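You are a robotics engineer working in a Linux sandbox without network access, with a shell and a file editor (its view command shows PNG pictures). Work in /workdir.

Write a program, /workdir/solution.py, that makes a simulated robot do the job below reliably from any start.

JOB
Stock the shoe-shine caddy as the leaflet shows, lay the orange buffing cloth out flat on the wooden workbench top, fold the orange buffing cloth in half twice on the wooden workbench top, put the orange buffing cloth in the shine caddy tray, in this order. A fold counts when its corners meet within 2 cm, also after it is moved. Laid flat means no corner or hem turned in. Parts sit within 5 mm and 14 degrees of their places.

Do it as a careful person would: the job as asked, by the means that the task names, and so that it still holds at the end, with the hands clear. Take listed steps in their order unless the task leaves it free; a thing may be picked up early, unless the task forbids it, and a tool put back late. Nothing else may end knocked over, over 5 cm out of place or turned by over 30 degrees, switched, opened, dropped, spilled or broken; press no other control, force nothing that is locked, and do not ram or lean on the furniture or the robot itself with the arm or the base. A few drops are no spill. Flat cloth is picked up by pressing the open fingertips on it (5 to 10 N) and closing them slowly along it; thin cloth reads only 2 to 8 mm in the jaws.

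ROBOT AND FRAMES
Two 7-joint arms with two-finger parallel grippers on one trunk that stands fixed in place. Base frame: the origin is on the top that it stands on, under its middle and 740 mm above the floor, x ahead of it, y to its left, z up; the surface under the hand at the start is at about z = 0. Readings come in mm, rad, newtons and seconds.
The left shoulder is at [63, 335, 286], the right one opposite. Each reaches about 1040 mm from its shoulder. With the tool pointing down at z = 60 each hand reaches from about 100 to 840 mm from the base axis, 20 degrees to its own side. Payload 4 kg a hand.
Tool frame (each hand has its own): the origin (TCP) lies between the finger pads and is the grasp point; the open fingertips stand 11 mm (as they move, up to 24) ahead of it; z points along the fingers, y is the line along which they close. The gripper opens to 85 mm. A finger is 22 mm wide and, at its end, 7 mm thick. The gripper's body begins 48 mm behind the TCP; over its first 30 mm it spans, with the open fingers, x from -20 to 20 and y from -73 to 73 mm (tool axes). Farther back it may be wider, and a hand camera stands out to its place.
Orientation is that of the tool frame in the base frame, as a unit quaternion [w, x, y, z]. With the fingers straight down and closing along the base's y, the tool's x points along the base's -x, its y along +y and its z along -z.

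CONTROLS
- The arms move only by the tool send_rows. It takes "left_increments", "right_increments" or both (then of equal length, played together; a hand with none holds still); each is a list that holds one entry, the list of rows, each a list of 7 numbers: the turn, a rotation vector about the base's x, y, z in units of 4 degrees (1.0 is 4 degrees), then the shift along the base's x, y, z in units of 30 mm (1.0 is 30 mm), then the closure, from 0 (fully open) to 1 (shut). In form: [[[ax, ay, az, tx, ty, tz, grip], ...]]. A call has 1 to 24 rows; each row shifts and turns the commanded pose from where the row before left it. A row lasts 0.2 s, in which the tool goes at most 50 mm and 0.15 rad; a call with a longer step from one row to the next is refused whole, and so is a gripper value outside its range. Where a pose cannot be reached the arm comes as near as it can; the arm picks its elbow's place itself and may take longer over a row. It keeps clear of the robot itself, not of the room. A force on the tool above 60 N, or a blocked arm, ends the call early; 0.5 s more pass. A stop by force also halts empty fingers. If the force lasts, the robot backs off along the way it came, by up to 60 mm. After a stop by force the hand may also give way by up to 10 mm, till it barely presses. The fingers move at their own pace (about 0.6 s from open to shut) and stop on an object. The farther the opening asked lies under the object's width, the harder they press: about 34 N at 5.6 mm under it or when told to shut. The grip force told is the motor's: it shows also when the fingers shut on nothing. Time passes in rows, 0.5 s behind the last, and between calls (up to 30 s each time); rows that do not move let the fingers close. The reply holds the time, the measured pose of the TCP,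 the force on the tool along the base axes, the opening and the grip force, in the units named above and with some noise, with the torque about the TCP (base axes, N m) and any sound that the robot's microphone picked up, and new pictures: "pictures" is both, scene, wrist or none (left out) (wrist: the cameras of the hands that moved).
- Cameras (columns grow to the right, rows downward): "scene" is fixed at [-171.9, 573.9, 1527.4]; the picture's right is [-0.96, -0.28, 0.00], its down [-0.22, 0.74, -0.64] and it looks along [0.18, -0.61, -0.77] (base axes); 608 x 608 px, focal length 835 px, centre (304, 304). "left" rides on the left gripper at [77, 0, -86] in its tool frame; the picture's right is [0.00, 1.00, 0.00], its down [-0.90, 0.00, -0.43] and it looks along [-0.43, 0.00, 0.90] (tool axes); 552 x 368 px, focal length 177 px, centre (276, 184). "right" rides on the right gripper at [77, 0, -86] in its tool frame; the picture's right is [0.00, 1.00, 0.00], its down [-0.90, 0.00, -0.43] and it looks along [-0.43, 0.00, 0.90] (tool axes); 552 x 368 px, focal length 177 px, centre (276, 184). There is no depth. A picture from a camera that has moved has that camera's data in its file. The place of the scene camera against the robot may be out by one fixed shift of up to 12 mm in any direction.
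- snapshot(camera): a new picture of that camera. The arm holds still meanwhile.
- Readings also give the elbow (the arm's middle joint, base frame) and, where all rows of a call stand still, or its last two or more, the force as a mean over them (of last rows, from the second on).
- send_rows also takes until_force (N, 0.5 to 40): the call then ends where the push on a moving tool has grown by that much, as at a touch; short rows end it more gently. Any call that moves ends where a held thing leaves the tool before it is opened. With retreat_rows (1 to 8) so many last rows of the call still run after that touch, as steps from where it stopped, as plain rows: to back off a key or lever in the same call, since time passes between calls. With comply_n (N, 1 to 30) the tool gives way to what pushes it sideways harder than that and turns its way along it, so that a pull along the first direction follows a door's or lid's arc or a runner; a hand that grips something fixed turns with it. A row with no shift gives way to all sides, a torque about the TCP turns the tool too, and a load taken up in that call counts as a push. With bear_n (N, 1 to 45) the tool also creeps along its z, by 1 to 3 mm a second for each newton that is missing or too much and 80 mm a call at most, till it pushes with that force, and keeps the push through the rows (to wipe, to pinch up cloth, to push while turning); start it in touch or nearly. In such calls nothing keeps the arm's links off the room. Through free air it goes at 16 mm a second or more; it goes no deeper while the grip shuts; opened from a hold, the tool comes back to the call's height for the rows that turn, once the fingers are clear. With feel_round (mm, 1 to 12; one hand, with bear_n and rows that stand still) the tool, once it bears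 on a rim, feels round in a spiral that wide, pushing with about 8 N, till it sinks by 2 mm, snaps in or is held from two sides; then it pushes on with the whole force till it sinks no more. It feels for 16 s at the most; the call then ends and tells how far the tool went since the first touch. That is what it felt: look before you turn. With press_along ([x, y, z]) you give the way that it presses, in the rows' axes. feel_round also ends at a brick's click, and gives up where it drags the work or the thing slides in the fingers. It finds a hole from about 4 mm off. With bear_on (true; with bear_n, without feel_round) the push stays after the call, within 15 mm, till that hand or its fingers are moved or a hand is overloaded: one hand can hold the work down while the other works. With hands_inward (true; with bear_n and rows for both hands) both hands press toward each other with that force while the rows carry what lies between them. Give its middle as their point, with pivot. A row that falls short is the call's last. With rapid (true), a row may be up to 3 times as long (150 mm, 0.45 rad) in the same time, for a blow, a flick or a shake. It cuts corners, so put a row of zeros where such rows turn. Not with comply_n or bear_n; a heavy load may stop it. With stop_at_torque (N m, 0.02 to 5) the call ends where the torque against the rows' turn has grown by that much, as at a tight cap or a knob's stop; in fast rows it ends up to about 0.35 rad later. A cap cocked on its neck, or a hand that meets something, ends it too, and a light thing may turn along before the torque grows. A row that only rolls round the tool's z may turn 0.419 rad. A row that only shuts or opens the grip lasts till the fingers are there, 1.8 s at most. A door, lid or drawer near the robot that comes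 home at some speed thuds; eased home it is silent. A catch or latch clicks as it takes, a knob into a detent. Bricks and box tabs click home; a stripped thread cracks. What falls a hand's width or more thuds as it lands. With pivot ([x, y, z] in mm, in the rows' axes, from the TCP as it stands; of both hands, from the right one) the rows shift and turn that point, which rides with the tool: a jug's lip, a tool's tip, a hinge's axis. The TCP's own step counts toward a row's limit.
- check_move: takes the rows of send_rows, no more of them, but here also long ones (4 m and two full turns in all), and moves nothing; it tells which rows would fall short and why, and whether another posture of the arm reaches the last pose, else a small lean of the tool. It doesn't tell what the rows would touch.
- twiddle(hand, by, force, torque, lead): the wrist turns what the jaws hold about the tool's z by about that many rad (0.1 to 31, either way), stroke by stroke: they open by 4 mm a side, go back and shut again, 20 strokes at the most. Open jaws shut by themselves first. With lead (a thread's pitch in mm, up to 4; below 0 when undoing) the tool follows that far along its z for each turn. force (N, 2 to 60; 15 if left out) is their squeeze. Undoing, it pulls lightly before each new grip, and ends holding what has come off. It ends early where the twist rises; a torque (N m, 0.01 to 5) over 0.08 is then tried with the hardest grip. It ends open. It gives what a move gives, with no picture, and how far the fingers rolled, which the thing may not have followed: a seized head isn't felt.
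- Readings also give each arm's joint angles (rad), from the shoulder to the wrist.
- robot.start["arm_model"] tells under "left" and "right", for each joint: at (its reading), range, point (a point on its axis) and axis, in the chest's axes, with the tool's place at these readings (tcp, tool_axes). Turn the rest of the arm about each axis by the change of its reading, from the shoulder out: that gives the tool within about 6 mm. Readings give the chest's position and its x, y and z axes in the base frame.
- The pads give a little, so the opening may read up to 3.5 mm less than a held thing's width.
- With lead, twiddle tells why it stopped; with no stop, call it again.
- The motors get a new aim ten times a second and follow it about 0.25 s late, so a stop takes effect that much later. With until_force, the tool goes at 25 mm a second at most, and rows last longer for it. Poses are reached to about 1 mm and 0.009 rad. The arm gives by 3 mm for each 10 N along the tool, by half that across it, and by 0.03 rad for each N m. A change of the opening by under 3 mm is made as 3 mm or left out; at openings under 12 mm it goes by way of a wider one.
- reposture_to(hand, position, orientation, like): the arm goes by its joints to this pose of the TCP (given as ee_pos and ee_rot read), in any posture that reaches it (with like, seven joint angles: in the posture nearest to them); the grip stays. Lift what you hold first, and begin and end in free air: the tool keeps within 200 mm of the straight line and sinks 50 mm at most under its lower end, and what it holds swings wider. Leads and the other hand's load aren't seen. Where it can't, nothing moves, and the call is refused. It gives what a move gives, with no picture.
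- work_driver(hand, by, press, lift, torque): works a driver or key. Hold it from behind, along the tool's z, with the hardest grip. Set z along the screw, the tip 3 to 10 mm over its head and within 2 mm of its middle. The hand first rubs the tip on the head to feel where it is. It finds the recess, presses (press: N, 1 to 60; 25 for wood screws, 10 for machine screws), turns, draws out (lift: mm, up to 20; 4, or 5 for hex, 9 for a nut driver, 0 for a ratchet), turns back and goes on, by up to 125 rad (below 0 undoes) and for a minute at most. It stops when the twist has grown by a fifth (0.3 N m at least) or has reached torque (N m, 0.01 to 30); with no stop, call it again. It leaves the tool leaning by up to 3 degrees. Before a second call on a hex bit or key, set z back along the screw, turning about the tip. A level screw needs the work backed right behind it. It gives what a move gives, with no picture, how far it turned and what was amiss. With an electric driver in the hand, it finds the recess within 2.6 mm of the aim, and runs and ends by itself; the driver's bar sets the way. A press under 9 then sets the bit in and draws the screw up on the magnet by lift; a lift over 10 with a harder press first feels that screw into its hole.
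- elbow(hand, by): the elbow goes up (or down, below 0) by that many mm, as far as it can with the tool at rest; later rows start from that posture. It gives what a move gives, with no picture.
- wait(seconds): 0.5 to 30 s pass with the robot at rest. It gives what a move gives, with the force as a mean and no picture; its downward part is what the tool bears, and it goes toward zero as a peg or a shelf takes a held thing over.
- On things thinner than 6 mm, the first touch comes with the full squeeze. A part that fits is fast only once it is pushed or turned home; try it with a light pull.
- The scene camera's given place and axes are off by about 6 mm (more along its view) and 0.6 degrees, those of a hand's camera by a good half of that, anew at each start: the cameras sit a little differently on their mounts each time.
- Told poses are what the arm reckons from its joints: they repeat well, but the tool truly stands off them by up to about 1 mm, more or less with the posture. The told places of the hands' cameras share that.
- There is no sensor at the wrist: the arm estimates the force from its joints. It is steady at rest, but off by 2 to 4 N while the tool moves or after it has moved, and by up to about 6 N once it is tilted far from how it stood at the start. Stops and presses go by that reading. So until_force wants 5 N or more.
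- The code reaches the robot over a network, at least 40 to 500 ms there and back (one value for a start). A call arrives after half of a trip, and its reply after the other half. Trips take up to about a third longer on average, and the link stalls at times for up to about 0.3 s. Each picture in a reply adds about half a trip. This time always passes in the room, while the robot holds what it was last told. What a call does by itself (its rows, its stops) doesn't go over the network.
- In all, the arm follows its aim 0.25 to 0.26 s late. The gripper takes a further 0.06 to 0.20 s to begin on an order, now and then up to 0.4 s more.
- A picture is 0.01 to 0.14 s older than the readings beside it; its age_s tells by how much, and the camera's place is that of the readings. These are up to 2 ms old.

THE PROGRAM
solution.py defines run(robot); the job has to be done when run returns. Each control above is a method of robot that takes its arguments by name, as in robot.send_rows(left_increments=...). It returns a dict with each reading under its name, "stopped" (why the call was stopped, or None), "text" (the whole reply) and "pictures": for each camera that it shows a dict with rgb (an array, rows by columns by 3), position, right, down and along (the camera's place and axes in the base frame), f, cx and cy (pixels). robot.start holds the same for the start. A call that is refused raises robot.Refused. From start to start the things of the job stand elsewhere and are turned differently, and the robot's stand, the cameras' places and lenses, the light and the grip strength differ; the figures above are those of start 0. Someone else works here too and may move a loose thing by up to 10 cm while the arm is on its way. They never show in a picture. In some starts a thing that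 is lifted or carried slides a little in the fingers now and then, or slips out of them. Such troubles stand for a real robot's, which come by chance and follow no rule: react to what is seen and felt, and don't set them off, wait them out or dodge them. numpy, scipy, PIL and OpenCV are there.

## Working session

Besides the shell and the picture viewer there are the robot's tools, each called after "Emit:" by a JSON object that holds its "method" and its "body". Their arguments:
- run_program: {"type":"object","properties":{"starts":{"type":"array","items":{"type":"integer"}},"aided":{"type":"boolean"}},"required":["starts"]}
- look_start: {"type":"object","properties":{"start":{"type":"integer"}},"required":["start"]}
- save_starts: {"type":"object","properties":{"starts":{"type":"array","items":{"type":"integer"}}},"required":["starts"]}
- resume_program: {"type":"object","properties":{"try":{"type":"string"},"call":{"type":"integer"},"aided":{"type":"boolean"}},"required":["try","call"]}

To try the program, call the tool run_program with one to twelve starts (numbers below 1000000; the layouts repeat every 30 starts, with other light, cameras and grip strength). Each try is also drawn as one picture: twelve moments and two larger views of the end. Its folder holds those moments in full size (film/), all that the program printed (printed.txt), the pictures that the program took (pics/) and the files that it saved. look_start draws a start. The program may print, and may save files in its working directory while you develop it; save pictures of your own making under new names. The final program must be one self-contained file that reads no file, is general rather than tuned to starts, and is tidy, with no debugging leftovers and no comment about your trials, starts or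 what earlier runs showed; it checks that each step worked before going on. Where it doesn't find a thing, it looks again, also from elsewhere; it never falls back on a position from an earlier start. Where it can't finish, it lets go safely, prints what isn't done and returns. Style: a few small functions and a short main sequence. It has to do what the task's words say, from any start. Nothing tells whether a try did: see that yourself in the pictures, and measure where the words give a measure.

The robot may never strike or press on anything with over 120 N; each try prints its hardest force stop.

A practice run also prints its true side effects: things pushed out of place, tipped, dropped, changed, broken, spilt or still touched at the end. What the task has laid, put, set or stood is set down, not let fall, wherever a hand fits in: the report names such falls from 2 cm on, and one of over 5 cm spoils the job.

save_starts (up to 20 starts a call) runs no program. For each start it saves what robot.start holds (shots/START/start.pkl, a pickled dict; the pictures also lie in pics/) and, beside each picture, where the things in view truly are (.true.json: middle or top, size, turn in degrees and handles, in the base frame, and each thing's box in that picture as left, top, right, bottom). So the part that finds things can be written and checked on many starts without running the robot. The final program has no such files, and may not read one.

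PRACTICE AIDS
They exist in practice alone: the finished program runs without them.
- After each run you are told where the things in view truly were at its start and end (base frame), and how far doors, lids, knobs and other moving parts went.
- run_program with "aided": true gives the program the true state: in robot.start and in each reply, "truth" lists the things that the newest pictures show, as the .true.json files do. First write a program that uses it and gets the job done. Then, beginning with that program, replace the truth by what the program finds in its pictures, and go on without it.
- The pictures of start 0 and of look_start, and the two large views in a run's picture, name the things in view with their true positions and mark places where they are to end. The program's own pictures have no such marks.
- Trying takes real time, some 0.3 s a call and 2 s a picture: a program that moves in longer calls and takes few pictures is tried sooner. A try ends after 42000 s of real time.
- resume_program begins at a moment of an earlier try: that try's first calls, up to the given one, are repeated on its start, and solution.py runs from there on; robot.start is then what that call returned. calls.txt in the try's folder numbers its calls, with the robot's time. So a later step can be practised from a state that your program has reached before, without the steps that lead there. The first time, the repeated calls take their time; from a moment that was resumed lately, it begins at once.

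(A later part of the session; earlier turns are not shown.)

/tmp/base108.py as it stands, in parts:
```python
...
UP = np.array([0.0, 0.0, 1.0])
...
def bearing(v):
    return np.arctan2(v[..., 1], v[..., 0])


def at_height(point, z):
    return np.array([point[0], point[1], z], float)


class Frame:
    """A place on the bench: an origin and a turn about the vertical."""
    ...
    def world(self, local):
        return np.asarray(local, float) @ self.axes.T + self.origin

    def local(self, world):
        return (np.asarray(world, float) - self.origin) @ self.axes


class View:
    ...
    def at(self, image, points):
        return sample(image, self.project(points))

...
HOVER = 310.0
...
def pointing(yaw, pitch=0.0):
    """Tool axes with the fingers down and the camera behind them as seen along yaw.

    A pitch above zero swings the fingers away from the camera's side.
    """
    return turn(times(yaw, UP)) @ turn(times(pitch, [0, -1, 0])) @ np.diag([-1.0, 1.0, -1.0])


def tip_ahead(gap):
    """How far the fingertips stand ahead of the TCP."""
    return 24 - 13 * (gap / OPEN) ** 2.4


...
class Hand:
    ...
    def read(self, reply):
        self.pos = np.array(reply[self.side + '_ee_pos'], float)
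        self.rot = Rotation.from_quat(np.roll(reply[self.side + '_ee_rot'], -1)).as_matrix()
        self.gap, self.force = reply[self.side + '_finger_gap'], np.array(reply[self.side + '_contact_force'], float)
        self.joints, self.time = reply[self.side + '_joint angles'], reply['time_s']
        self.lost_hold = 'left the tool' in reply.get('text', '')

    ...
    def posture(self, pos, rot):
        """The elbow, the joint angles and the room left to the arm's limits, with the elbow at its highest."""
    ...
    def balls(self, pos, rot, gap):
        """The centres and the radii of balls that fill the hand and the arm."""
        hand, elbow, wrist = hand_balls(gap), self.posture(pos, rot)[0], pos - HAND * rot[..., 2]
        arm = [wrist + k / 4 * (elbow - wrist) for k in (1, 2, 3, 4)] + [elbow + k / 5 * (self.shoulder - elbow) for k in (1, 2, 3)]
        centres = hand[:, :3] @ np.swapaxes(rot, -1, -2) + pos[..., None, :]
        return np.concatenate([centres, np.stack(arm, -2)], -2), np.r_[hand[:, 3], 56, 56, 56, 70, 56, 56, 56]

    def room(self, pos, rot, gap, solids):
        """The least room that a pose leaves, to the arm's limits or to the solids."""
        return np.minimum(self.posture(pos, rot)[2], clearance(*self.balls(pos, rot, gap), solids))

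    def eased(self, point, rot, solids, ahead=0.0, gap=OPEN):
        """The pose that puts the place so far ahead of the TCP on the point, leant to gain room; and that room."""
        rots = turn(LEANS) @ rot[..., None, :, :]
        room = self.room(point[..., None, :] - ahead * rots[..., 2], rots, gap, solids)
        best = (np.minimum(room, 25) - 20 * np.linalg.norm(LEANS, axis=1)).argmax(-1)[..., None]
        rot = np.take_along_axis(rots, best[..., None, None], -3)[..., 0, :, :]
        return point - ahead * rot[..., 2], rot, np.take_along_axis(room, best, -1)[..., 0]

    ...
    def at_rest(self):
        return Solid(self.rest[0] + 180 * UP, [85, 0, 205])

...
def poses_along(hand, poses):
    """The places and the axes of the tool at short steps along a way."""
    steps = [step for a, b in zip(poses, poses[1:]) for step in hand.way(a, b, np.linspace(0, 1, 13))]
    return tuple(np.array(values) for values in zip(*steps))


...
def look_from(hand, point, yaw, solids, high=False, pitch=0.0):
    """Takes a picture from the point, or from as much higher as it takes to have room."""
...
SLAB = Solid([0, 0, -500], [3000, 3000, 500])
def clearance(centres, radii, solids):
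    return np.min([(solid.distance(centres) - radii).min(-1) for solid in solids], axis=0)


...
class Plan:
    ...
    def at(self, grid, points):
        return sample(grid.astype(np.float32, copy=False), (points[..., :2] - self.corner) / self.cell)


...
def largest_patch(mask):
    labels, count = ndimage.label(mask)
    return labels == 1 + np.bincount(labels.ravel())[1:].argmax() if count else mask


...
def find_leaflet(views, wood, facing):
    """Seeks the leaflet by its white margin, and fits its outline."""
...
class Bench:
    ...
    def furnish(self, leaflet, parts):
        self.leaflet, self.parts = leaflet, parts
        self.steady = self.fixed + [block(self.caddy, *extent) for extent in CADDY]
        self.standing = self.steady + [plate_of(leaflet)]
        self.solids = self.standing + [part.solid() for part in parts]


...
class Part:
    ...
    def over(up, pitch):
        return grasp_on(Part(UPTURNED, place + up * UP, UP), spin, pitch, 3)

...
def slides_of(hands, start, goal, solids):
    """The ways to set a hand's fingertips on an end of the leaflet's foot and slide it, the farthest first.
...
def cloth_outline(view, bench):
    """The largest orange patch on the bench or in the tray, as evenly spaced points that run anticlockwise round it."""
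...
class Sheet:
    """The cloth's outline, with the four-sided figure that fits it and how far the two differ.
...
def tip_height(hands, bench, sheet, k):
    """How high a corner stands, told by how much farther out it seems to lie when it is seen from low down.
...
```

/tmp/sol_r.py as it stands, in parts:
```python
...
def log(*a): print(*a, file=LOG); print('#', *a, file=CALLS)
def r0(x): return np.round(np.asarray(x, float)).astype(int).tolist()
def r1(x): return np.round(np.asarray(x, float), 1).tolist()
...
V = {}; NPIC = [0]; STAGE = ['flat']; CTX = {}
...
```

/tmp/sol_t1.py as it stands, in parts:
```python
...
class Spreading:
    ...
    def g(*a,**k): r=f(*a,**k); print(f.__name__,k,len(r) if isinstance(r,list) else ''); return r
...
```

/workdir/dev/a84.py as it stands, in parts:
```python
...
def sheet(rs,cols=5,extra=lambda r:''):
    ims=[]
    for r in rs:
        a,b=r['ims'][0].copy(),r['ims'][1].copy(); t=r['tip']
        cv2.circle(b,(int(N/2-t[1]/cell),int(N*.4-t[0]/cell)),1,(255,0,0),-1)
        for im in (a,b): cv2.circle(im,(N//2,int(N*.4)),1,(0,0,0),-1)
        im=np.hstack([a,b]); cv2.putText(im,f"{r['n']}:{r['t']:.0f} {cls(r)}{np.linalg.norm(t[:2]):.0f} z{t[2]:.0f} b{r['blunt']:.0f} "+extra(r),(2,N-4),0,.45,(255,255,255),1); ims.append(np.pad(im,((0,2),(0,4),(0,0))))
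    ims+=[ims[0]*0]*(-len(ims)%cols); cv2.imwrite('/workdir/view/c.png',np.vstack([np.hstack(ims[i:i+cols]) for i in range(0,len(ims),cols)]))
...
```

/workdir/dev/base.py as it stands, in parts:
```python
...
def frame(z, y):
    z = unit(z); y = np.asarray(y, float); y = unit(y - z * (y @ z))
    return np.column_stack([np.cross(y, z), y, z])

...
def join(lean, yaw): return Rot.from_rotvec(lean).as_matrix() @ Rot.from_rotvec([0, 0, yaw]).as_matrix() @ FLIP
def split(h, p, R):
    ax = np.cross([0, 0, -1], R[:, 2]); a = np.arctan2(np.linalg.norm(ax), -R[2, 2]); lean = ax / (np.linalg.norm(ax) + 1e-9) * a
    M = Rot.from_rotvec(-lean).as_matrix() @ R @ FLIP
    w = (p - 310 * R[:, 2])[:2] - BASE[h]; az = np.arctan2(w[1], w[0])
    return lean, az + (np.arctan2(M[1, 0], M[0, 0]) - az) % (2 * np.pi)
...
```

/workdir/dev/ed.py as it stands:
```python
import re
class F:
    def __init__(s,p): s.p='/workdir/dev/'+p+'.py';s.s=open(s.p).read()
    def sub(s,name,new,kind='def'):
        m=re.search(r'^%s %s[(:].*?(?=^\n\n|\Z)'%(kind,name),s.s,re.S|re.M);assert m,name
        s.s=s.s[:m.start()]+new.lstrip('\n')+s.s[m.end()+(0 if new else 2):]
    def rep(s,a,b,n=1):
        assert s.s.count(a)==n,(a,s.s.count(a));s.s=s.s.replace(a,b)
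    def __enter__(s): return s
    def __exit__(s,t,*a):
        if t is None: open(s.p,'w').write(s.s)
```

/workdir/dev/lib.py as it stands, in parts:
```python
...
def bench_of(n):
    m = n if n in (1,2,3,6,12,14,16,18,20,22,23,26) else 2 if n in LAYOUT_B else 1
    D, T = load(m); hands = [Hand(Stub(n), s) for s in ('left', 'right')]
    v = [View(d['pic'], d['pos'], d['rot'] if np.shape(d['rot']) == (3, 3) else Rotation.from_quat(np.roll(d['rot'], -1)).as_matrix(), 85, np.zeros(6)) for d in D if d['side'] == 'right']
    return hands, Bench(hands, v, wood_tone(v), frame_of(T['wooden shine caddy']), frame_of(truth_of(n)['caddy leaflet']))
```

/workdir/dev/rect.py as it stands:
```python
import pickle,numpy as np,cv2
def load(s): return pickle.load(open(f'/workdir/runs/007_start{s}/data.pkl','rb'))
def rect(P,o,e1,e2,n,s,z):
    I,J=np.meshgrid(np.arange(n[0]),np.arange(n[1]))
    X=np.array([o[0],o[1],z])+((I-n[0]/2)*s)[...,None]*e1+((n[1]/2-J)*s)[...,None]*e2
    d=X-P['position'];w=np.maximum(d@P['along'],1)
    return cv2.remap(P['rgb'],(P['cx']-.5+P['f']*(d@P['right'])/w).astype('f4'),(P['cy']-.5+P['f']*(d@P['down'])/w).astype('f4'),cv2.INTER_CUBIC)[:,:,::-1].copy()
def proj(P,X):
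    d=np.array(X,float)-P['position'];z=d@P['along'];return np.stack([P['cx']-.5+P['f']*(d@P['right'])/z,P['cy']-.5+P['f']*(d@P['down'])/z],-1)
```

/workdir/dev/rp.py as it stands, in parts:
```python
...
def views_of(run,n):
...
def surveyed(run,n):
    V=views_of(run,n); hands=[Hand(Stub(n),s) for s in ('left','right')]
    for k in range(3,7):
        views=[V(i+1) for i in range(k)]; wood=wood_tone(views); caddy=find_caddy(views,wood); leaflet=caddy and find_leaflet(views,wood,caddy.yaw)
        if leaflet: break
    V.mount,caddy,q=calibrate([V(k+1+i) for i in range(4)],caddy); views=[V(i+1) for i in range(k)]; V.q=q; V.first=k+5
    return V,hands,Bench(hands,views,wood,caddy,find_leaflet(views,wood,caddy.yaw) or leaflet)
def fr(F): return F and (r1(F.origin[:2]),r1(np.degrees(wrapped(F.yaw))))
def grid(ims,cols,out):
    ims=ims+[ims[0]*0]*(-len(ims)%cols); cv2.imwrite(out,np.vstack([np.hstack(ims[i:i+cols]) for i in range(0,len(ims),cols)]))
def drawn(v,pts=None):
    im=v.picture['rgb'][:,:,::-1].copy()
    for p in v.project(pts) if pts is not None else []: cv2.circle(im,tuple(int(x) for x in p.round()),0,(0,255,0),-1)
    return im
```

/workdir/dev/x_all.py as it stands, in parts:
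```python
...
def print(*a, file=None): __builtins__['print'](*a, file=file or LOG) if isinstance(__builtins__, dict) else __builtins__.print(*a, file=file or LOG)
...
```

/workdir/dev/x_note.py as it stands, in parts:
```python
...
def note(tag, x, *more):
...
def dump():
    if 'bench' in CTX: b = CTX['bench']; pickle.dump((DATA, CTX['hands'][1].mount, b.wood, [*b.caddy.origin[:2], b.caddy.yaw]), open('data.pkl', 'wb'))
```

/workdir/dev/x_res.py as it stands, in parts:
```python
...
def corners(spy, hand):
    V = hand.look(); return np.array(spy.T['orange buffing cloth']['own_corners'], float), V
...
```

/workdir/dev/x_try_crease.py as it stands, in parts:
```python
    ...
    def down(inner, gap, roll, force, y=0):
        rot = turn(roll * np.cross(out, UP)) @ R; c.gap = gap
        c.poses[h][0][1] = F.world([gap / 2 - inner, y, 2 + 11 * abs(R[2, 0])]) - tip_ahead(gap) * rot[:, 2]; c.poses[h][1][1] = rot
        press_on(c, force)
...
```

View /tmp/a.png

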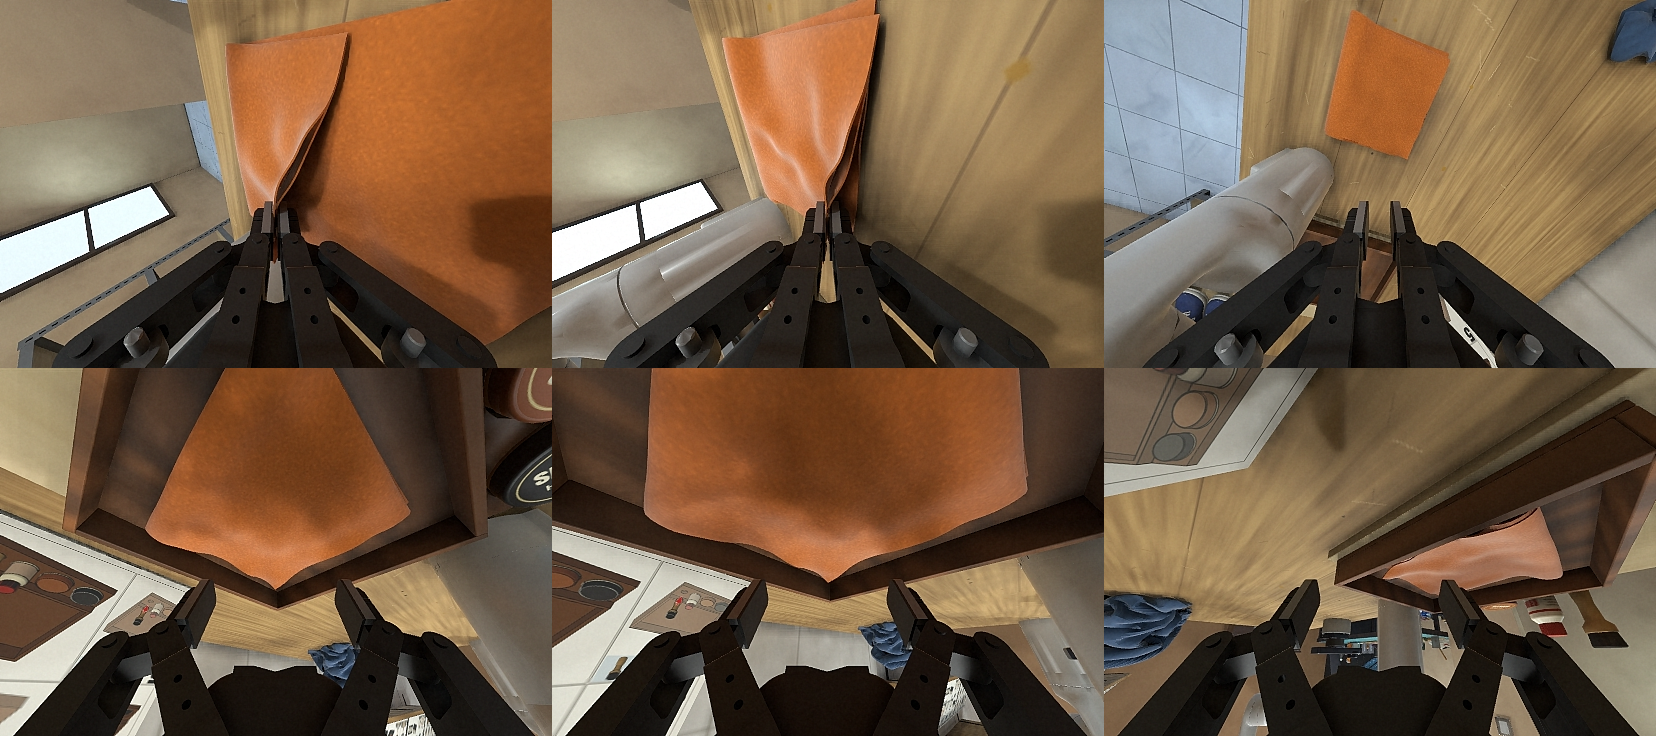

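```bash
cd /workdir; python3 - <<'E'
import glob,re
for f in sorted(glob.glob('runs/058*/log.txt')):
    L=open(f).read().split('\n'); 
    for i,l in enumerate(L):
        if l.startswith('DONE') or l.lstrip().startswith('f3'):
            pass
L=open('runs/058_start62/log.txt').read().split('\n')
print('\n'.join(l[:230] for l in L[84:110]))
E
```

```text
  carry t1512 rl lane [-405, 297] -180 m 207 0.4 gaps [2.3, 2.3]
16 f1 t1539 share 0.49 sides [145, 313, 147, 315] blunt [1, 6, 7, 2] rag 5 | open 0.5 top 14 [[-133, 154, 1], [-131, 156, 5], [-130, -155, 14], [-112, -151, 9]] spread [5, 19]
  ! 1561.1 stopped in row 3 (right hand): the held thing left the tool; the commanded pose is now the measured one
17 slid t1569 share 0.48 sides [147, 306, 146, 307] blunt [8, 9, 5, 3] rag 7 | open 0.5 top 14 [[19, 78, -9], [24, 76, -2], [-284, 79, 14], [-281, 61, 9]] spread [9, 19]
  at before [64, 18, 4] [[19, 78, -9], [24, 76, -2], [-284, 79, 14], [-281, 61, 9]] 309 85.0
  at grip [6, 20, 4] [[23, 76, -4], [26, 75, 5], [-284, 79, 14], [-281, 61, 9]] 311 2.3
  at f2 [-277, 18, 15] [[-289, 75, 27], [-298, 72, 14], [-286, 79, 10], [-282, 62, 7]] 25 2.3
18 f2 t1614 share 0.25 sides [150, 157, 144, 160] blunt [3, 4, 3, 3] rag 2 | open 0.26 top 19 [[-294, 77, 17], [-301, 75, 6], [-289, 79, 5], [-282, 62, 3]] spread 24
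caddy 1632 [[-0.3, -0.0, 0.0], [-0.4, -0.1, 0.0]] 0.65 [0.0, -0.1]
19 slid t1677 share 0.25 sides [155, 145, 159, 149] blunt [4, 3, 4, 4] rag 3 | open 0.26 top 17 [[-184, 95, 16], [-189, 100, 4], [-182, 92, 4], [-195, 79, 3]] spread 23
20 slid t1706 share 0.25 sides [154, 144, 159, 148] blunt [4, 3, 2, 4] rag 2 | open 0.26 top 16 [[-118, 6, 15], [-115, 14, 4], [-120, 4, 4], [-137, 11, 3]] spread 23
21 slid t1733 share 0.25 sides [142, 160, 149, 153] blunt [3, 3, 4, 6] rag 3 | open 0.26 top 16 [[29, 3, 13], [31, 10, 2], [26, 1, 2], [9, 8, 2]] spread 23
  at before [63, 7, 4] [[29, 3, 13], [31, 10, 2], [26, 1, 2], [9, 8, 2]] 23 84.6
  at grip [6, 5, 4] [[31, 3, 10], [32, 10, 9], [27, 1, 7], [10, 8, 4]] 23 4.3
  at hang [-255, -48, 276] [[-244, -44, 297], [-243, -51, 301], [-247, -43, 296], [-253, -51, 281]] 22 4.3
  at laid [0, 0, 47] [[18, 4, 61], [22, -4, 65], [17, 5, 62], [4, -3, 51]] 23 4.3
22 f3 t1791 share 0.24 sides [145, 151, 142, 154] blunt [4, 3, 4, 3] rag 2 | open 0.26 top 35 [[33, 5, 19], [36, -1, 22], [28, 6, 24], [12, -3, 25]] spread 24
DONE 1790.8
brink [-242.0, -204.6, 0.0] [1.0]
  carry t1827 r lane [-330, 457] 90 m 10 d gaps [3.1]
23 d t1865 share 0.38 | open 0.41 top 31 [78, 220, 32, 217] 
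  carry t1895 lr lane [-330, 427] 90 m 201 s 0.8 False gaps [2.3, 3.1]
  ! 1903.3 right hand short: row 1
24 s t1948 share 0.45 | open 0.48 top 29 [92, 294, 40, 268] 
  carry t1977 rl lane [-330, 167] -90 m 167 s 0.3 False gaps [2.3, 2.7]
25 s t2024 share 0.52 | open 0.54 top 34 [261, 290, 40, 268] 
```

```bash
cd /workdir; python3 - <<'E'
import glob,re,json
import numpy as np
for f in sorted(glob.glob('runs/05[78]*/log.txt')):
    L=open(f).read().split('\n'); ev=[]
    for l in L:
        m=re.match(r'(\d+) (\w+) t\d+.*?(\[\[.*\]\])',l); g=re.match(r'  at (grip|hang|laid).*\]\] \d+ ([\d.]+)',l)
        if m: ev.append((m[2],np.array(json.loads(m[3]))))
        elif g: ev.append((g[1],float(g[2])))
    for i,(t,k) in enumerate(ev):
        if t=='f3':
            j=max(a for a in range(i) if ev[a][0]=='f1'); seg=ev[j:i+1]; a=[x[0] for x in seg].index('f2'); s=[x[1] for x in seg[:a] if x[0]=='slid'][-1]; f2=seg[a][1]
            st=np.flatnonzero(s[:,0]<-100); b=st[f2[st,2].argmin()]; si=st[st!=b][0]; d=(si-b)%4; o=[b,si,(si+d)%4,(si+2*d)%4]
            print(f[5:16],'f1',seg[0][1][o,2],'brink',s[o,2],'f2',f2[o,2],'tray',k[o,2]-18,'3D',round(np.linalg.norm(k[:,None]-k,axis=-1).max()),[x[1] for x in seg[a:] if x[0] in('grip','hang','laid')])
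E
```

```text
057_start32 f1 [1 5 9 2] brink [ 1  6  7 -6] f2 [1 5 3 6] tray [ 8 23 14 30] 3D 112 [3.2, 3.2, 3.2]
057_start33 f1 [1 5 8 2] brink [  1   5  -2 -11] f2 [ 1  2  5 12] tray [ 1  2  7 12] 3D 13 [4.0, 4.0, 4.0]
057_start34 f1 [12 19  8  1] brink [ 12  18   2 -10] f2 [ 4  6  7 16] tray [ 5  7  9 16] 3D 13 [4.0, 4.0, 4.0]
057_start36 f1 [ 4 10 11  5] brink [ 5 11  8 -6] f2 [2 4 5 8] tray [1 4 7 9] 3D 9 [3.8, 3.8, 3.8]
057_start8/ f1 [1 3 4 1] brink [  1   3  -9 -18] f2 [ 1  3  5 14] tray [ 1  3  6 12] 3D 12 [4.1, 4.1, 4.1]
058_start35 f1 [ 1  1  4 10] brink [  1   1 -10   4] f2 [1 1 8 3] tray [ 1 22 11  6] 3D 199 [3.6, 3.2, 3.2]
058_start37 f1 [ 8 11 13  1] brink [  8  11   7 -13] f2 [ 8 10  3 14] tray [10 11  9 21] 3D 286 [2.4, 2.4, 2.4]
058_start43 f1 [ 7  5  1 11] brink [ 5  5 -8  6] f2 [ 2  3 15  4] tray [ 5  4 13  6] 3D 14 [4.0, 4.0, 4.0]
058_start44 f1 [1 3 9 1] brink [  1   3   2 -11] f2 [ 1  3  4 10] tray [ 1  4  5 12] 3D 12 [4.0, 4.0, 4.0]
058_start45 f1 [3 3 7 4] brink [  3   3 -13 -15] f2 [ 1  2 19 19] tray [1 3 5 7] 3D 7 [4.3, 4.1, 4.1]
058_start45 f1 [ 3  3 17 14] brink [ 3  3 16 15] f2 [ 1  1 15 13] tray [ 1  2 11 12] 3D 14 [4.3, 4.3, 4.3]
058_start46 f1 [ 1 13 17 14] brink [ 1 14 -3 -6] f2 [1 3 5 7] tray [ 1  7  9 10] 3D 18 [5.7, 5.7, 5.7]
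058_start47 f1 [3 5 7 1] brink [  3   5  -7 -16] f2 [ 2  4  6 11] tray [ 2  5  7 11] 3D 12 [4.4, 4.0, 4.0]
058_start48 f1 [ 1 13  5  1] brink [  1  14  -3 -11] f2 [ 1  9  9 10] tray [ 1  9  9 11] 3D 15 [4.0, 4.0, 4.0]
058_start52 f1 [ 1  1 10 12] brink [1 1 6 8] f2 [1 1 8 6] tray [12 13  7  9] 3D 6 [4.7, 4.7, 4.7]
058_start54 f1 [1 5 7 5] brink [  1   5 -17 -24] f2 [ 1  3  9 11] tray [16 10  5  3] 3D 18 [4.0, 4.0, 4.0]
058_start62 f1 [ 9 14  5  1] brink [ 9 14 -2 -9] f2 [ 3  5  6 17] tray [7 6 4 1] 3D 24 [4.3, 4.3, 4.3]
```

```bash
cd /workdir/dev; awk '$1>=640{printf "%s:%s:%s ", $1,$2,substr($4,1,3)}' ../runs/077_start112/calls.txt; echo; cat > c06.py <<'E'
from rp import *
n=int(sys.argv[1]); V,hands,b=surveyed('077',n); print('home',fr(b.leaflet)); home=b.leaflet; ims=[]
for k in range(len(V)-7,len(V)+1):
    v=V(k); L=find_leaflet([v],b.wood,b.frame.yaw); ims.append(cv2.resize(drawn(v),None,fx=.7,fy=.7))
    print(k,fr(L),L and [(h.side,len(p),r0(q[0][0])) for h,p,q in slides_of(hands,L,home,b.steady)])
grid(ims,4,'/tmp/a.png')
E
python3 c06.py 112
```

```text
640:1532.9:sen 641:1535.9:rep 642:1539.2:rep 643:1542.4:sen 644:1548.0:sen 645:1549.0:sen 646:1550.5:sen 647:1552.5:sen 648:1554.5:sen 649:1558.3:rep 650:1558.6:sna 651:1560.5:sen 652:1564.0:rep 653:1564.9:sen 654:1565.2:sna 655:1567.3:sen 656:1571.0:rep 657:1572.8:sen 658:1573.0:che 659:1575.8:sen 660:1578.2:sen 661:1580.1:sen 662:1582.5:sen 663:1587.3:sen 664:1588.9:sen 665:1589.9:sen 666:1591.5:sen 667:1593.1:sen 668:1594.9:sen 669:1596.1:sen 670:1599.9:rep 671:1600.9:sen 672:1601.2:sna 673:1603.1:sen 674:1605.7:rep 675:1606.7:sen 676:1607.0:sna 677:1609.9:sen 678:1613.2:rep 679:1615.0:sen 680:1615.3:che 681:1617.9:sen 682:1620.4:sen 683:1622.0:sen 684:1623.8:sen 685:1626.4:sen 686:1628.5:sen 687:1629.5:sen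 688:1631.1:sen 689:1632.7:sen 690:1634.5:sen 691:1635.7:sen 692:1639.4:rep 693:1640.4:sen 694:1640.7:sna 695:1643.3:sen 696:1646.9:rep 697:1649.1:sen 698:1651.2:sen 699:1657.6:rep 700:1659.4:sen 701:1659.7:che 702:1662.2:sen 703:1664.7:sen 704:1666.3:sen 705:1668.4:sen 706:1669.4:sen 707:1671.0:sen 708:1672.5:sen 709:1674.5:sen 710:1675.7:sen 711:1679.1:rep 712:1680.2:sen 713:1680.5:sna 714:1682.8:sen 715:1687.1:rep 716:1689.5:sen 717:1691.4:sen 718:1697.8:rep 719:1699.7:sen 720:1700.0:che 721:1702.8:sen 722:1705.2:sen 723:1706.7:sen 724:1708.2:sen 725:1709.2:sen 726:1710.9:sen 727:1712.4:sen 728:1715.0:sen 729:1717.2:sen 730:1720.6:rep 731:1721.6:sen 732:1721.9:sna 733:1724.6:sen 734:1728.7:rep 735:1730.8:sen 
home ([434.8, -161.0], -49.8)
95 None None
96 None None
97 ([744.4, -444.1], -52.4) [('right', 19, [653, -260, 22]), ('right', 17, [651, -257, 23])]
98 None None
99 ([622.0, -291.3], -43.6) [('right', 18, [503, -123, 22]), ('right', 13, [501, -121, 23])]
100 ([497.7, -179.3], -42.5) [('right', 21, [674, -286, 22]), ('right', 5, [376, -14, 22])]
101 ([493.4, -177.4], -42.1) [('right', 21, [670, -283, 22]), ('right', 4, [371, -12, 22])]
102 ([492.4, -176.2], -42.0) [('right', 21, [669, -281, 22]), ('left', 7, [369, -12, 22]), ('right', 3, [369, -12, 22])]
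```

View /tmp/a.png

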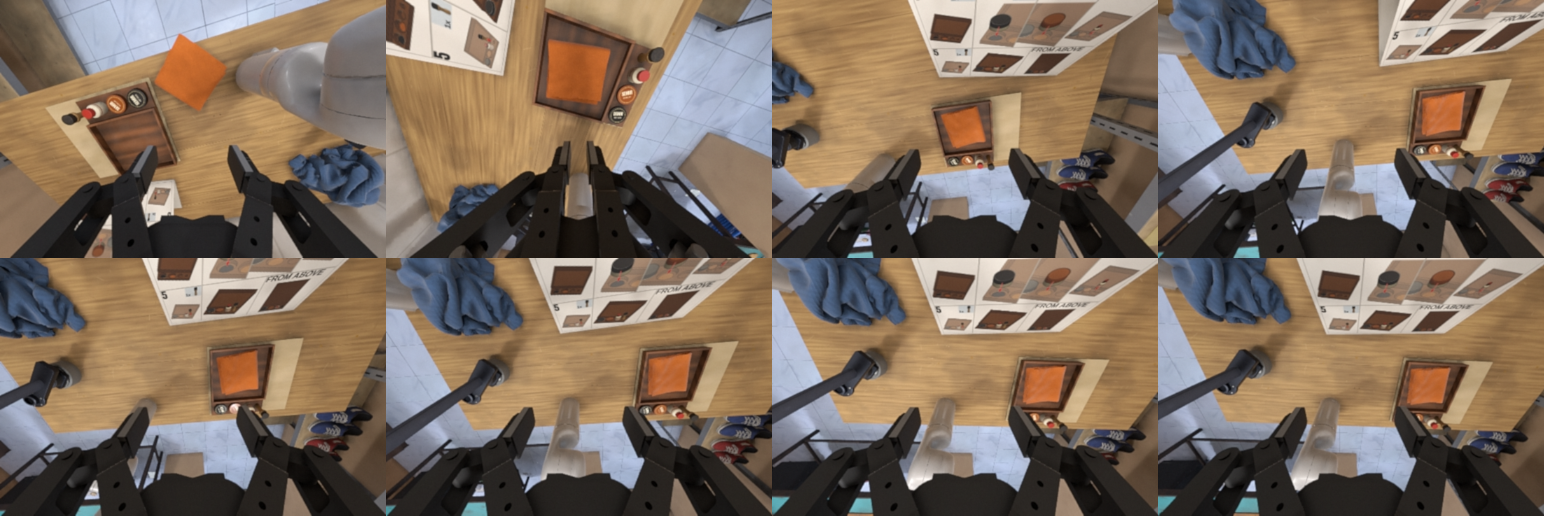

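```bash
cd /workdir; grep -n "def plate_of" -B2 -A6 dev/p3_find.py; grep -n "def leaflet_edges" -A14 dev/p3_find.py; cat runs/076*/printed.txt | tail -12; grep -h -i -B1 -A3 "^leaflet" runs/058_start52/log.txt runs/058_start62/log.txt runs/058_start54/log.txt | cut -c1-200 | head -40
```

```text
171-
172-
173:def plate_of(leaflet):
174-    return Solid(leaflet.world(LEAFLET.mean(0)), [210, 3, 153], leaflet.axes @ turn([-np.pi / 6, 0, 0]))
175-
176-
177-def block(frame, u, v, top):
178-    return Solid(frame.world([np.mean(u), np.mean(v), 0]), [np.ptp(u) / 2, np.ptp(v) / 2, top], frame.axes)
179-
77:def leaflet_edges():
78-    return np.concatenate([line(LEAFLET[k - 1], LEAFLET[k], 30) for k in range(4)])
79-
80-
81-def finger_edges(view):
82-    y, z = view.gap / 2, tip_ahead(view.gap)
83-    ends = [((11, y + 1, z), (11, y + 6, z), 8), ((9, y, z), (-9, y, z), 12), ((-11, y, z - 2), (-11, y, z - 33), 20),
84-            ((11, y + 7, z - 1), (11, y + 7, z - 6), 5)]
85-    edges = [line(np.multiply(a, [1, side, 1]), np.multiply(b, [1, side, 1]), count) for a, b, count in ends for side in (-1, 1)]
86-    return placed(np.concatenate(edges), view.rot, view.pos)
87-
88-
89-def fit_frame(frame, edges, views, spread, reaches, shown=lambda view, points: True):
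90-    """Shifts and turns a thing on the bench till its edges fit the views."""
91-    def outline(x):
follow True 18.4 [ -65. -164.    6.] [-2.1  1.1 -4. ]
follow True 4.0 [  46. -162.  329.] [-1.9  1.6 -4.5]
follow True 4.0 [  92. -693.  274.] [-0.9 -2.3 -3.5]
follow True 4.0 [ 238. -479.   47.] [-0.8 -1.6 -2. ]
STOP stopped in row 3 (right hand): the held thing left the tool; the commanded pose is now the measured one
STOP stopped in row 4 (right hand): the held thing left the tool; the commanded pose is now the measured one
STOP stopped in row 3 (right hand): the held thing left the tool; the commanded pose is now the measured one
press 17 [ 3. -7. -2.] False
STOP stopped in row 8 (right hand): the held thing left the tool; the commanded pose is now the measured one
STOP stopped in row 6 (right hand): the held thing left the tool; the commanded pose is now the measured one
press 11 [ 2. -4. -2.] False
press 4 [ 1. -6.  1.] False
close 391 ('dau', [0.0, 0.2, 1.1], 1, 0) 
leaflet 401 seen (433, -164, -51) expected (435, -161, -50) true [437, -163] -50.0
  ! 418.9 right hand short: row 1 (row 1: joint 4 at its end (1 is at the shoulder); short by 6.0 mm and 0.0 rad)
leaflet 429 seen (514, -220, -50) expected (519, -232, -49) true [518, -220] -49.0
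leaflet 459 seen (741, -447, -53) expected (775, -436, -45) true [745, -445] -52.0
brink [-242.0, -205.0, 0.0] [1.0]
  carry t500 l lane [-332, 459] 90 m 61 d gaps [4.0]
  ! 506.9 left hand short: row 1
--
close 567 ('dau', [-0.2, 0.4, 1.1], 1, 0) 
leaflet 579 seen (511, -211, -31) expected (512, -210, -30) true [514, -210] -30.0
leaflet 610 seen (778, -426, -43) expected (774, -434, -45) true [781, -425] -43.0
brink [-242.0, -204.6, 0.0] [1.0]
  carry t656 l lane [-330, 137] -90 m 30 d gaps [5.9]
1 d t696 share 0.39 | open 0.43 top 53 [69, 183, 162, 267] 
--
close 394 ('dau', [0.0, 0.9, 1.5], 1, 0) 
leaflet 403 seen (469, -170, -48) expected (470, -169, -47) true [472, -170] -47.0
  ! 419.8 right hand short: row 2 (row 2: joint 4 at its end (1 is at the shoulder); short by 13.0 mm and 0.0 rad)
leaflet 427 seen (512, -204, -48) expected (514, -210, -48) true [516, -204] -47.0
leaflet 455 seen (759, -438, -49) expected (775, -434, -45) true [763, -438] -48.0
brink [-242.0, -204.9, 0.0] [1.0]
  carry t501 l lane [-330, 138] -90 m 57 d gaps [3.1]
  ! 508.9 left hand short: row 1
--
DONE 2025.8
leaflet 2032 seen (760, -439, -49) expected (759, -438, -49) true [763, -438] -48.0
leaflet 2062 seen (488, -184, -47) expected (484, -183, -47) true [491, -183] -47.0
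leaflet 2087 seen (476, -172, -47) expected (470, -169, -47) true [479, -171] -47.0
The caddy is stocked, and the folded cloth lies in its tray.
end 2087.1
```

```bash
cd /workdir/dev; cat > c07.py <<'E'
from rp import *
for n,L in ((112,Frame(497.7,-179.3,np.radians(-42.5))),):
    V,hands,b=surveyed('077',n); home=b.leaflet; b.furnish(L,[]); h=hands[1]; pickle.dump((fr(home),),open('/tmp/h.pkl','wb'))
    for yaw in (-55,-50,-46,-42.5,-38,-32):
      L=Frame(497.7,-179.3,np.radians(yaw)); b.furnish(L,[])
      print(yaw,[(x.side,len(p),r0(q[0][0]),r1(q[0][1][2,2]*10)) for x,p,q in slides_of(hands,L,home,b.steady)])
      for pitch in (.4,.6):
        rot=L.axes@pointing(np.pi,pitch); pos=L.world([195,40,2+11*np.sin(pitch)])-tip_ahead(64)*rot[:,2]; pre=pos+rot@[12,0,-100]; over=h.eased(at_height(pre,HOVER),rot,b.solids)
        print('   ',pitch,[(r1(h.room(p,r,64,b.solids)),np.round(h.posture(p,r)[1][4:],2).tolist()) for p,r in ((pos,rot),(pre,rot),over[:2])])
E
python3 c07.py; awk '$1>=1590{printf "%s:%s:%s ", $1,$2,substr($4,1,3)}' ../runs/077_start102/calls.txt
```

```text
-55 [('left', 21, [415, 9, 22], -9.2), ('right', 21, [646, -322, 22], -9.2), ('right', 21, [648, -324, 23], -8.3), ('right', 16, [415, 9, 22], -9.2), ('left', 14, [413, 11, 23], -8.3)]
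    0.4 [(17.9, [-0.08, 1.37, -0.94]), (23.5, [-0.1, 1.68, -0.94]), (40.5, [-0.0, 1.36, -0.93])]
    0.6 [(26.7, [-0.23, 1.66, -0.88]), (-24.4, [-0.3, 2.1, -0.98]), (29.4, [-0.14, 1.69, -0.87])]
-50 [('right', 21, [658, -308, 22], -9.2), ('right', 21, [660, -311, 23], -8.3), ('right', 11, [399, 1, 22], -9.2), ('left', 7, [397, 3, 23], -8.3)]
    0.4 [(17.9, [-0.07, 1.45, -0.9]), (5.6, [-0.1, 1.82, -0.91]), (40.1, [-0.0, 1.43, -0.87])]
    0.6 [(8.4, [-0.23, 1.8, -0.88]), (-46.0, [-0.28, 2.12, -0.93]), (8.3, [-0.12, 1.83, -0.86])]
-46 [('right', 21, [667, -297, 22], -9.2), ('right', 8, [386, -6, 22], -9.2)]
    0.4 [(17.9, [-0.06, 1.51, -0.87]), (-8.8, [-0.13, 2.02, -0.91]), (40.0, [-0.0, 1.5, -0.82])]
    0.6 [(-6.4, [-0.26, 2.02, -0.91]), (-62.3, [-0.26, 2.13, -0.89]), (-7.8, [-0.13, 2.05, -0.88])]
-42.5 [('right', 21, [673, -286, 22], -9.2), ('right', 5, [376, -13, 22], -9.2)]
    0.4 [(17.9, [-0.06, 1.58, -0.84]), (-20.7, [-0.12, 2.03, -0.87]), (34.9, [-0.0, 1.56, -0.78])]
    0.6 [(-18.7, [-0.24, 2.03, -0.87]), (-75.8, [-0.25, 2.14, -0.85]), (-21.3, [-0.1, 2.06, -0.85])]
-38 [('right', 21, [681, -272, 22], -9.2), ('left', 6, [363, -24, 22], -9.2), ('right', 3, [363, -24, 22], -9.2)]
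    0.4 [(13.1, [-0.06, 1.67, -0.81]), (-35.1, [-0.1, 2.04, -0.82]), (20.2, [-0.0, 1.64, -0.72])]
    0.6 [(-33.4, [-0.22, 2.05, -0.83]), (-92.0, [-0.22, 2.15, -0.81]), (-37.8, [-0.06, 2.07, -0.81])]
-32 [('left', 6, [348, -38, 22], -9.2)]
    0.4 [(-2.8, [-0.06, 1.84, -0.76]), (-52.5, [-0.08, 2.05, -0.76]), (5.7, [-0.23, 1.77, -0.64])]
    0.6 [(-51.2, [-0.19, 2.07, -0.76]), (-111.6, [-0.19, 2.17, -0.75]), (-58.1, [-0.39, 2.09, -0.67])]
1590:4175.2:sen 1591:4177.0:sen 1592:4180.1:rep 1593:4183.2:rep 1594:4186.4:sen 1595:4192.1:sen 1596:4193.1:sen 1597:4194.9:sen 1598:4197.1:sen 1599:4199.1:sen 1600:4203.0:rep 1601:4203.3:sna 1602:4205.2:sen 1603:4208.9:rep 1604:4209.9:sen 1605:4210.2:sna 1606:4212.8:sen 1607:4216.5:rep 1608:4218.4:sen 1609:4218.7:che 1610:4221.5:sen 1611:4223.9:sen 1612:4229.1:sen 1613:4231.1:sen 1614:4232.1:sen 1615:4233.7:sen 1616:4235.3:sen 1617:4237.1:sen 1618:4238.5:sen 1619:4242.0:rep 1620:4243.0:sen 1621:4243.3:sna 1622:4246.1:sen 1623:4249.9:rep 1624:4251.7:sen 1625:4252.0:che 1626:4254.6:sen 1627:4257.1:sen 1628:4259.0:sen 1629:4261.3:sen 1630:4262.8:sen 1631:4264.4:sen 1632:4265.4:sen 1633:4267.0:sen 1634:4268.6:sen 1635:4270.4:sen 1636:4271.6:sen 1637:4275.2:rep 1638:4276.2:sen 1639:4276.5:sna 
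```

```bash
cd /workdir/dev; mkdir -p old077; cp p?_*.py p4b_leaflet.py old077/; cat > c08.py <<'E'
from lib import *
rng=np.random.default_rng(0)
for n in (1,2):
    hands,b=bench_of(n); home=b.leaflet; park=Frame(*b.frame.world([170,345,0])[:2],b.frame.yaw); R=[]
    for t in range(70):
        s=rng.random(); L=Frame(*((1-s)*home.origin+s*park.origin+rng.normal(0,15,3))[:2],b.frame.yaw+rng.normal(0,.12)); b.furnish(L,[])
        for goal in (home,park):
          for h,p,q in slides_of(hands,L,goal,b.steady)[:1]:
            pos,rot=q[0]; row=[]
            for pre in ((pos+rot@[12,0,-100],rot),h.eased(pos+rot@[12,0,-100],rot,b.solids,gap=64)[:2]):
                over=h.eased(at_height(pre[0],HOVER),pre[1],b.solids)[:2]; P,Q=poses_along(h,[over,pre,(pos+4*UP,rot)])
                row+=[h.posture(P,Q)[2].min(),clearance(*h.balls(P,Q,64),b.solids).min()]
            R.append(row)
    R=np.array(R); print(n,len(R)); print(r0(R[(R.min(1)<5)]))
E
python3 c08.py
```

```text
1 140
[[83, 5, 83, 1], [83, 5, 83, 1]]
2 138
[]
```

```bash
cd /workdir/dev; cat > c08.py <<'E'
from lib import *
rng=np.random.default_rng(0)
hands,b=bench_of(2); home=Frame(434.8,-161,np.radians(-49.8)); R=[]
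for t in range(40):
    L=Frame(*([497.7,-179.3]+rng.normal(0,15,2)*(t>0)),np.radians(-42.5)+rng.normal(0,.08)*(t>0)); b.furnish(L,[])
    for h,p,q in slides_of(hands,L,home,b.steady)[:1]:
        pos,rot=q[0]; row=[len(p)]
        for pre in ((pos+rot@[12,0,-100],rot),h.eased(pos+rot@[12,0,-100],rot,b.solids,gap=64)[:2],h.eased(pos+rot@[12,0,-100],rot,[SLAB],gap=64)[:2]):
            over=h.eased(at_height(pre[0],HOVER),pre[1],b.solids)[:2]; P,Q=poses_along(h,[over,pre,(pos+4*UP,rot)])
            row+=[h.posture(P,Q)[2].min(),clearance(*h.balls(P,Q,64),b.solids).min()]
        R.append(row)
print(r0(R))
E
python3 c08.py
```

```text
[[21, -21, 5, 26, -4, 23, -9], [21, -29, 5, 19, -5, 19, -9], [21, -28, 5, 17, -4, 17, -9], [21, -4, 5, 22, -1, 38, -9], [21, 21, 5, 21, 5, 21, 5], [21, -6, 5, 33, -4, 37, -9], [21, -24, 5, 22, -4, 21, -9], [11, 6, 2, 6, 1, 6, 1], [21, -22, 5, 23, -4, 23, -9], [21, -11, 5, 28, -5, 31, -9], [21, -4, 5, 35, -4, 38, -9], [21, -34, 5, 13, -5, 13, -9], [21, -23, 5, 25, -5, 21, -9], [10, 29, 5, 29, 5, 29, 5], [7, 86, 5, 86, 5, 86, 5], [7, 85, 5, 85, 5, 85, 5], [21, -13, 5, 27, -5, 28, -9], [21, -8, 5, 21, -1, 33, -9], [21, -23, 5, 24, -4, 23, -9], [21, -40, 5, 10, -6, 10, -21], [21, -9, 5, 30, -4, 33, -9], [6, 87, 5, 87, 5, 87, 5], [21, 2, 5, 30, -2, 41, -9], [11, 35, 5, 35, 5, 35, 5], [21, -16, 5, 24, -5, 26, -9], [21, -22, 5, 21, -5, 22, -9], [21, 5, 5, 43, -4, 48, -9], [21, -10, 5, 20, -1, 30, -9], [12, 32, 5, 32, 5, 32, 5], [21, -8, 5, 32, -4, 33, -9], [21, -25, 5, 23, -5, 23, -9], [21, -3, 5, 36, -4, 42, -9], [21, -14, 5, 26, -5, 26, -9], [21, -32, 5, 16, -5, 16, -9], [21, -12, 5, 27, -5, 30, -9], [21, 22, 5, 22, 5, 22, 5], [21, -26, 5, 22, -5, 22, -9], [8, 29, 5, 29, 5, 29, 5], [6, 21, 5, 21, 5, 21, 5]]
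```

```bash
cd /workdir/dev; sed -i 's/for pre in (.*/for pre in [h.eased(pos+rot@[a,0,-100],rot,b.solids,gap=64)[:2] for a in (20,26)]+[h.eased(pos+rot@[12,0,-160],rot,b.solids,-60,64)[:2]]:/' c08.py; python3 c08.py
```

```text
[[21, 23, -2, 22, -10, 19, 0], [21, 19, -12, 19, -10, 12, -1], [21, 17, -11, 17, -8, 13, 0], [21, 30, -2, 26, 0, 26, 0], [21, 27, 7, 24, 9, 21, 5], [21, 28, -2, 24, 1, 24, 0], [21, 21, -2, 21, -9, 17, 0], [11, 6, 3, 6, 5, 6, 2], [21, 21, -1, 23, -8, 17, 0], [21, 23, -2, 28, 0, 29, 0], [21, 30, -2, 26, 0, 26, 0], [21, 13, -12, 13, -10, 13, -7], [21, 22, -2, 25, -11, 18, -1], [10, 30, 7, 31, 9, 29, 5], [7, 85, 7, 84, 9, 86, 5], [7, 84, 7, 83, 9, 85, 5], [21, 22, -2, 28, 0, 28, -1], [21, 26, -2, 22, 0, 24, -1], [21, 22, -11, 24, -9, 16, 0], [21, 10, -14, 10, -12, 10, -8], [21, 25, -2, 21, 1, 22, 0], [6, 86, 7, 85, 9, 87, 5], [21, 34, -2, 30, 0, 26, 0], [11, 36, 7, 39, -1, 35, 5], [21, 29, -2, 24, 0, 25, -1], [21, 23, -2, 23, -10, 19, 0], [21, 38, -1, 34, 1, 35, 0], [21, 25, -2, 21, 0, 22, -1], [12, 33, 7, 34, -1, 32, 5], [21, 27, -1, 23, 1, 25, 0], [21, 21, -2, 23, -11, 17, -1], [21, 31, -1, 27, 1, 27, 0], [21, 22, -2, 27, 0, 27, -1], [21, 16, -13, 16, -11, 12, 0], [21, 22, -2, 28, 0, 28, -1], [21, 53, -1, 49, 1, 22, 5], [21, 19, -2, 22, -10, 15, 0], [8, 25, 13, 31, -1, 29, 5], [6, 21, 7, 17, -22, 21, 5]]
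```

```bash
cd /workdir/dev; sed -i 's/for pre in \[.*/for pre in [h.eased(pos+rot@[12,0,-100-a],rot,b.solids,-a,64)[:2] for a in (100,130)]:/' c08.py; python3 c08.py; python3 - <<'E'
from ed import F
with F('p5_cloth') as f:
    f.sub('tip_height','''def tip_height(hands, bench, sheet, k, level=0):
    """How high a corner stands, told by how much farther out it seems to lie when it is seen from low down.

    A dark tip stands steeply, and counts as higher. A broad end is no corner, but cloth that has rolled over it.
    """
    frame = Frame(*sheet.corners[k, :2], bearing(sheet.corners[k] - sheet.middle))
    view = look_from(hands[1], frame.world([-90, 0, level + 70]), frame.yaw, bench.solids + [hands[0].at_rest()], pitch=0.45)
    strip = frame.world([[(x, y, level + 3) for y in range(-25, 26)] for x in range(-70, 70)])
    red, yellow, light, _ = cv2.split(view.at((view.tones - bench.wood) * view.free[..., None], strip))
    orange, green = red - 0.3 * yellow, light - red
    cloth = largest_patch((orange > 0.4 * np.median(orange[:20])) & (light > np.median(light[:20]) - 0.55))
    last, (x, y, _), eye = np.flatnonzero(cloth.any(1)).max(initial=0), frame.local(sheet.ring).T, frame.local(view.eye)
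    seeming, true = last - 70, (x - np.maximum(abs(y) - 25, 0)).max()
    height = (eye[2] - level) * (seeming - true) / (seeming - eye[0])
    note('tip', view, strip, cloth, height, true, light, orange)
    if height < 4:
        return 0
    height += 12 * max(np.median(green[cloth]) - green[last - 7:][cloth[last - 7:]].min(), 0)
    return height * (cloth[last - 12].sum() <= 13 + height)
''')
E
cat > c09.py <<'E'
from rp import *
V0,hands,b=surveyed('077',108); V=views_of('079',108); V.mount=V0.mount; G=tip_height.__globals__; n=len(V)
S=Sheet(cloth_outline(V(n-3,16),b)); k=(S.corners@[1,1,0]).argmax(); ims=[]; print(r1(S.corners[k]))
for j in (n-2,n-1):
    v=V(j); G['look_from']=lambda *a,**kw: v; rec=[]; G['note']=lambda *a: rec.append(a)
    h=tip_height(hands,b,S,k,18); _,_,strip,cloth,h0,true,light,orange=rec[0]; print(h,h0,true); print(r0(100*(light[40::5,25]-np.median(light[:20])))); print(r0(100*orange[40::5,25]/np.median(orange[:20])))
    ims+=[cv2.resize(x,None,fx=4,fy=4) for x in (v.at(v.picture['rgb'],strip)[:,:,::-1],np.dstack([cloth.astype(np.uint8)*255]*3))]
grid(ims,4,'/tmp/a.png')
E
python3 c09.py
```

```text
[[21, 17, 4, 26, 7], [21, 19, 0, 19, 7], [21, 17, 0, 17, 7], [21, 20, 3, 25, 5], [21, 21, 5, 21, 5], [21, 27, 3, 26, 6], [21, 14, 4, 22, 7], [11, 6, 3, 6, 4], [21, 15, 4, 23, 7], [21, 23, 3, 21, 6], [21, 20, 3, 25, 5], [21, 13, 0, 13, 7], [21, 14, 4, 25, 7], [10, 29, 5, 29, 5], [7, 86, 5, 86, 5], [7, 85, 5, 85, 5], [21, 22, 3, 35, 7], [21, 27, 3, 24, 6], [21, 15, 4, 24, 7], [21, 10, 0, 10, 8], [21, 25, 3, 23, 6], [6, 87, 5, 87, 5], [21, 27, 3, 22, 5], [11, 35, 5, 35, 5], [21, 19, 3, 33, 7], [21, 14, 4, 23, 7], [21, 29, 3, 25, 5], [21, 25, 3, 22, 6], [12, 32, 5, 32, 5], [21, 27, 3, 24, 6], [21, 23, 0, 23, 7], [21, 22, 3, 25, 5], [21, 21, 3, 34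, 7], [21, 16, 0, 16, 7], [21, 22, 3, 36, 7], [21, 22, 5, 22, 5], [21, 22, 0, 22, 7], [8, 29, 5, 29, 5], [6, 21, 5, 21, 4]]
[258.4, -462.5, 3.0]
22.609007293815964 16.305921966667526 -4.42111167839183
[2, 1, 1, -1, -2, -3, -3, -2, 0, -4, -5, -24, -102, -175, -184, -181, -177, -171, -170, -163]
[103, 108, 105, 106, 105, 108, 109, 105, 99, 106, 100, 84, 94, 108, 86, 70, 67, 82, 77, 58]
23.79583118113726 16.214988209335502 -4.42111167839183
[8, 10, 10, 11, 9, 9, 8, 8, 9, 8, 6, 4, 4, -20, -118, -166, -166, -169, -167, -162]
[102, 102, 103, 100, 107, 104, 102, 101, 99, 98, 103, 104, 91, 81, 156, 131, 95, 70, 58, 64]
```

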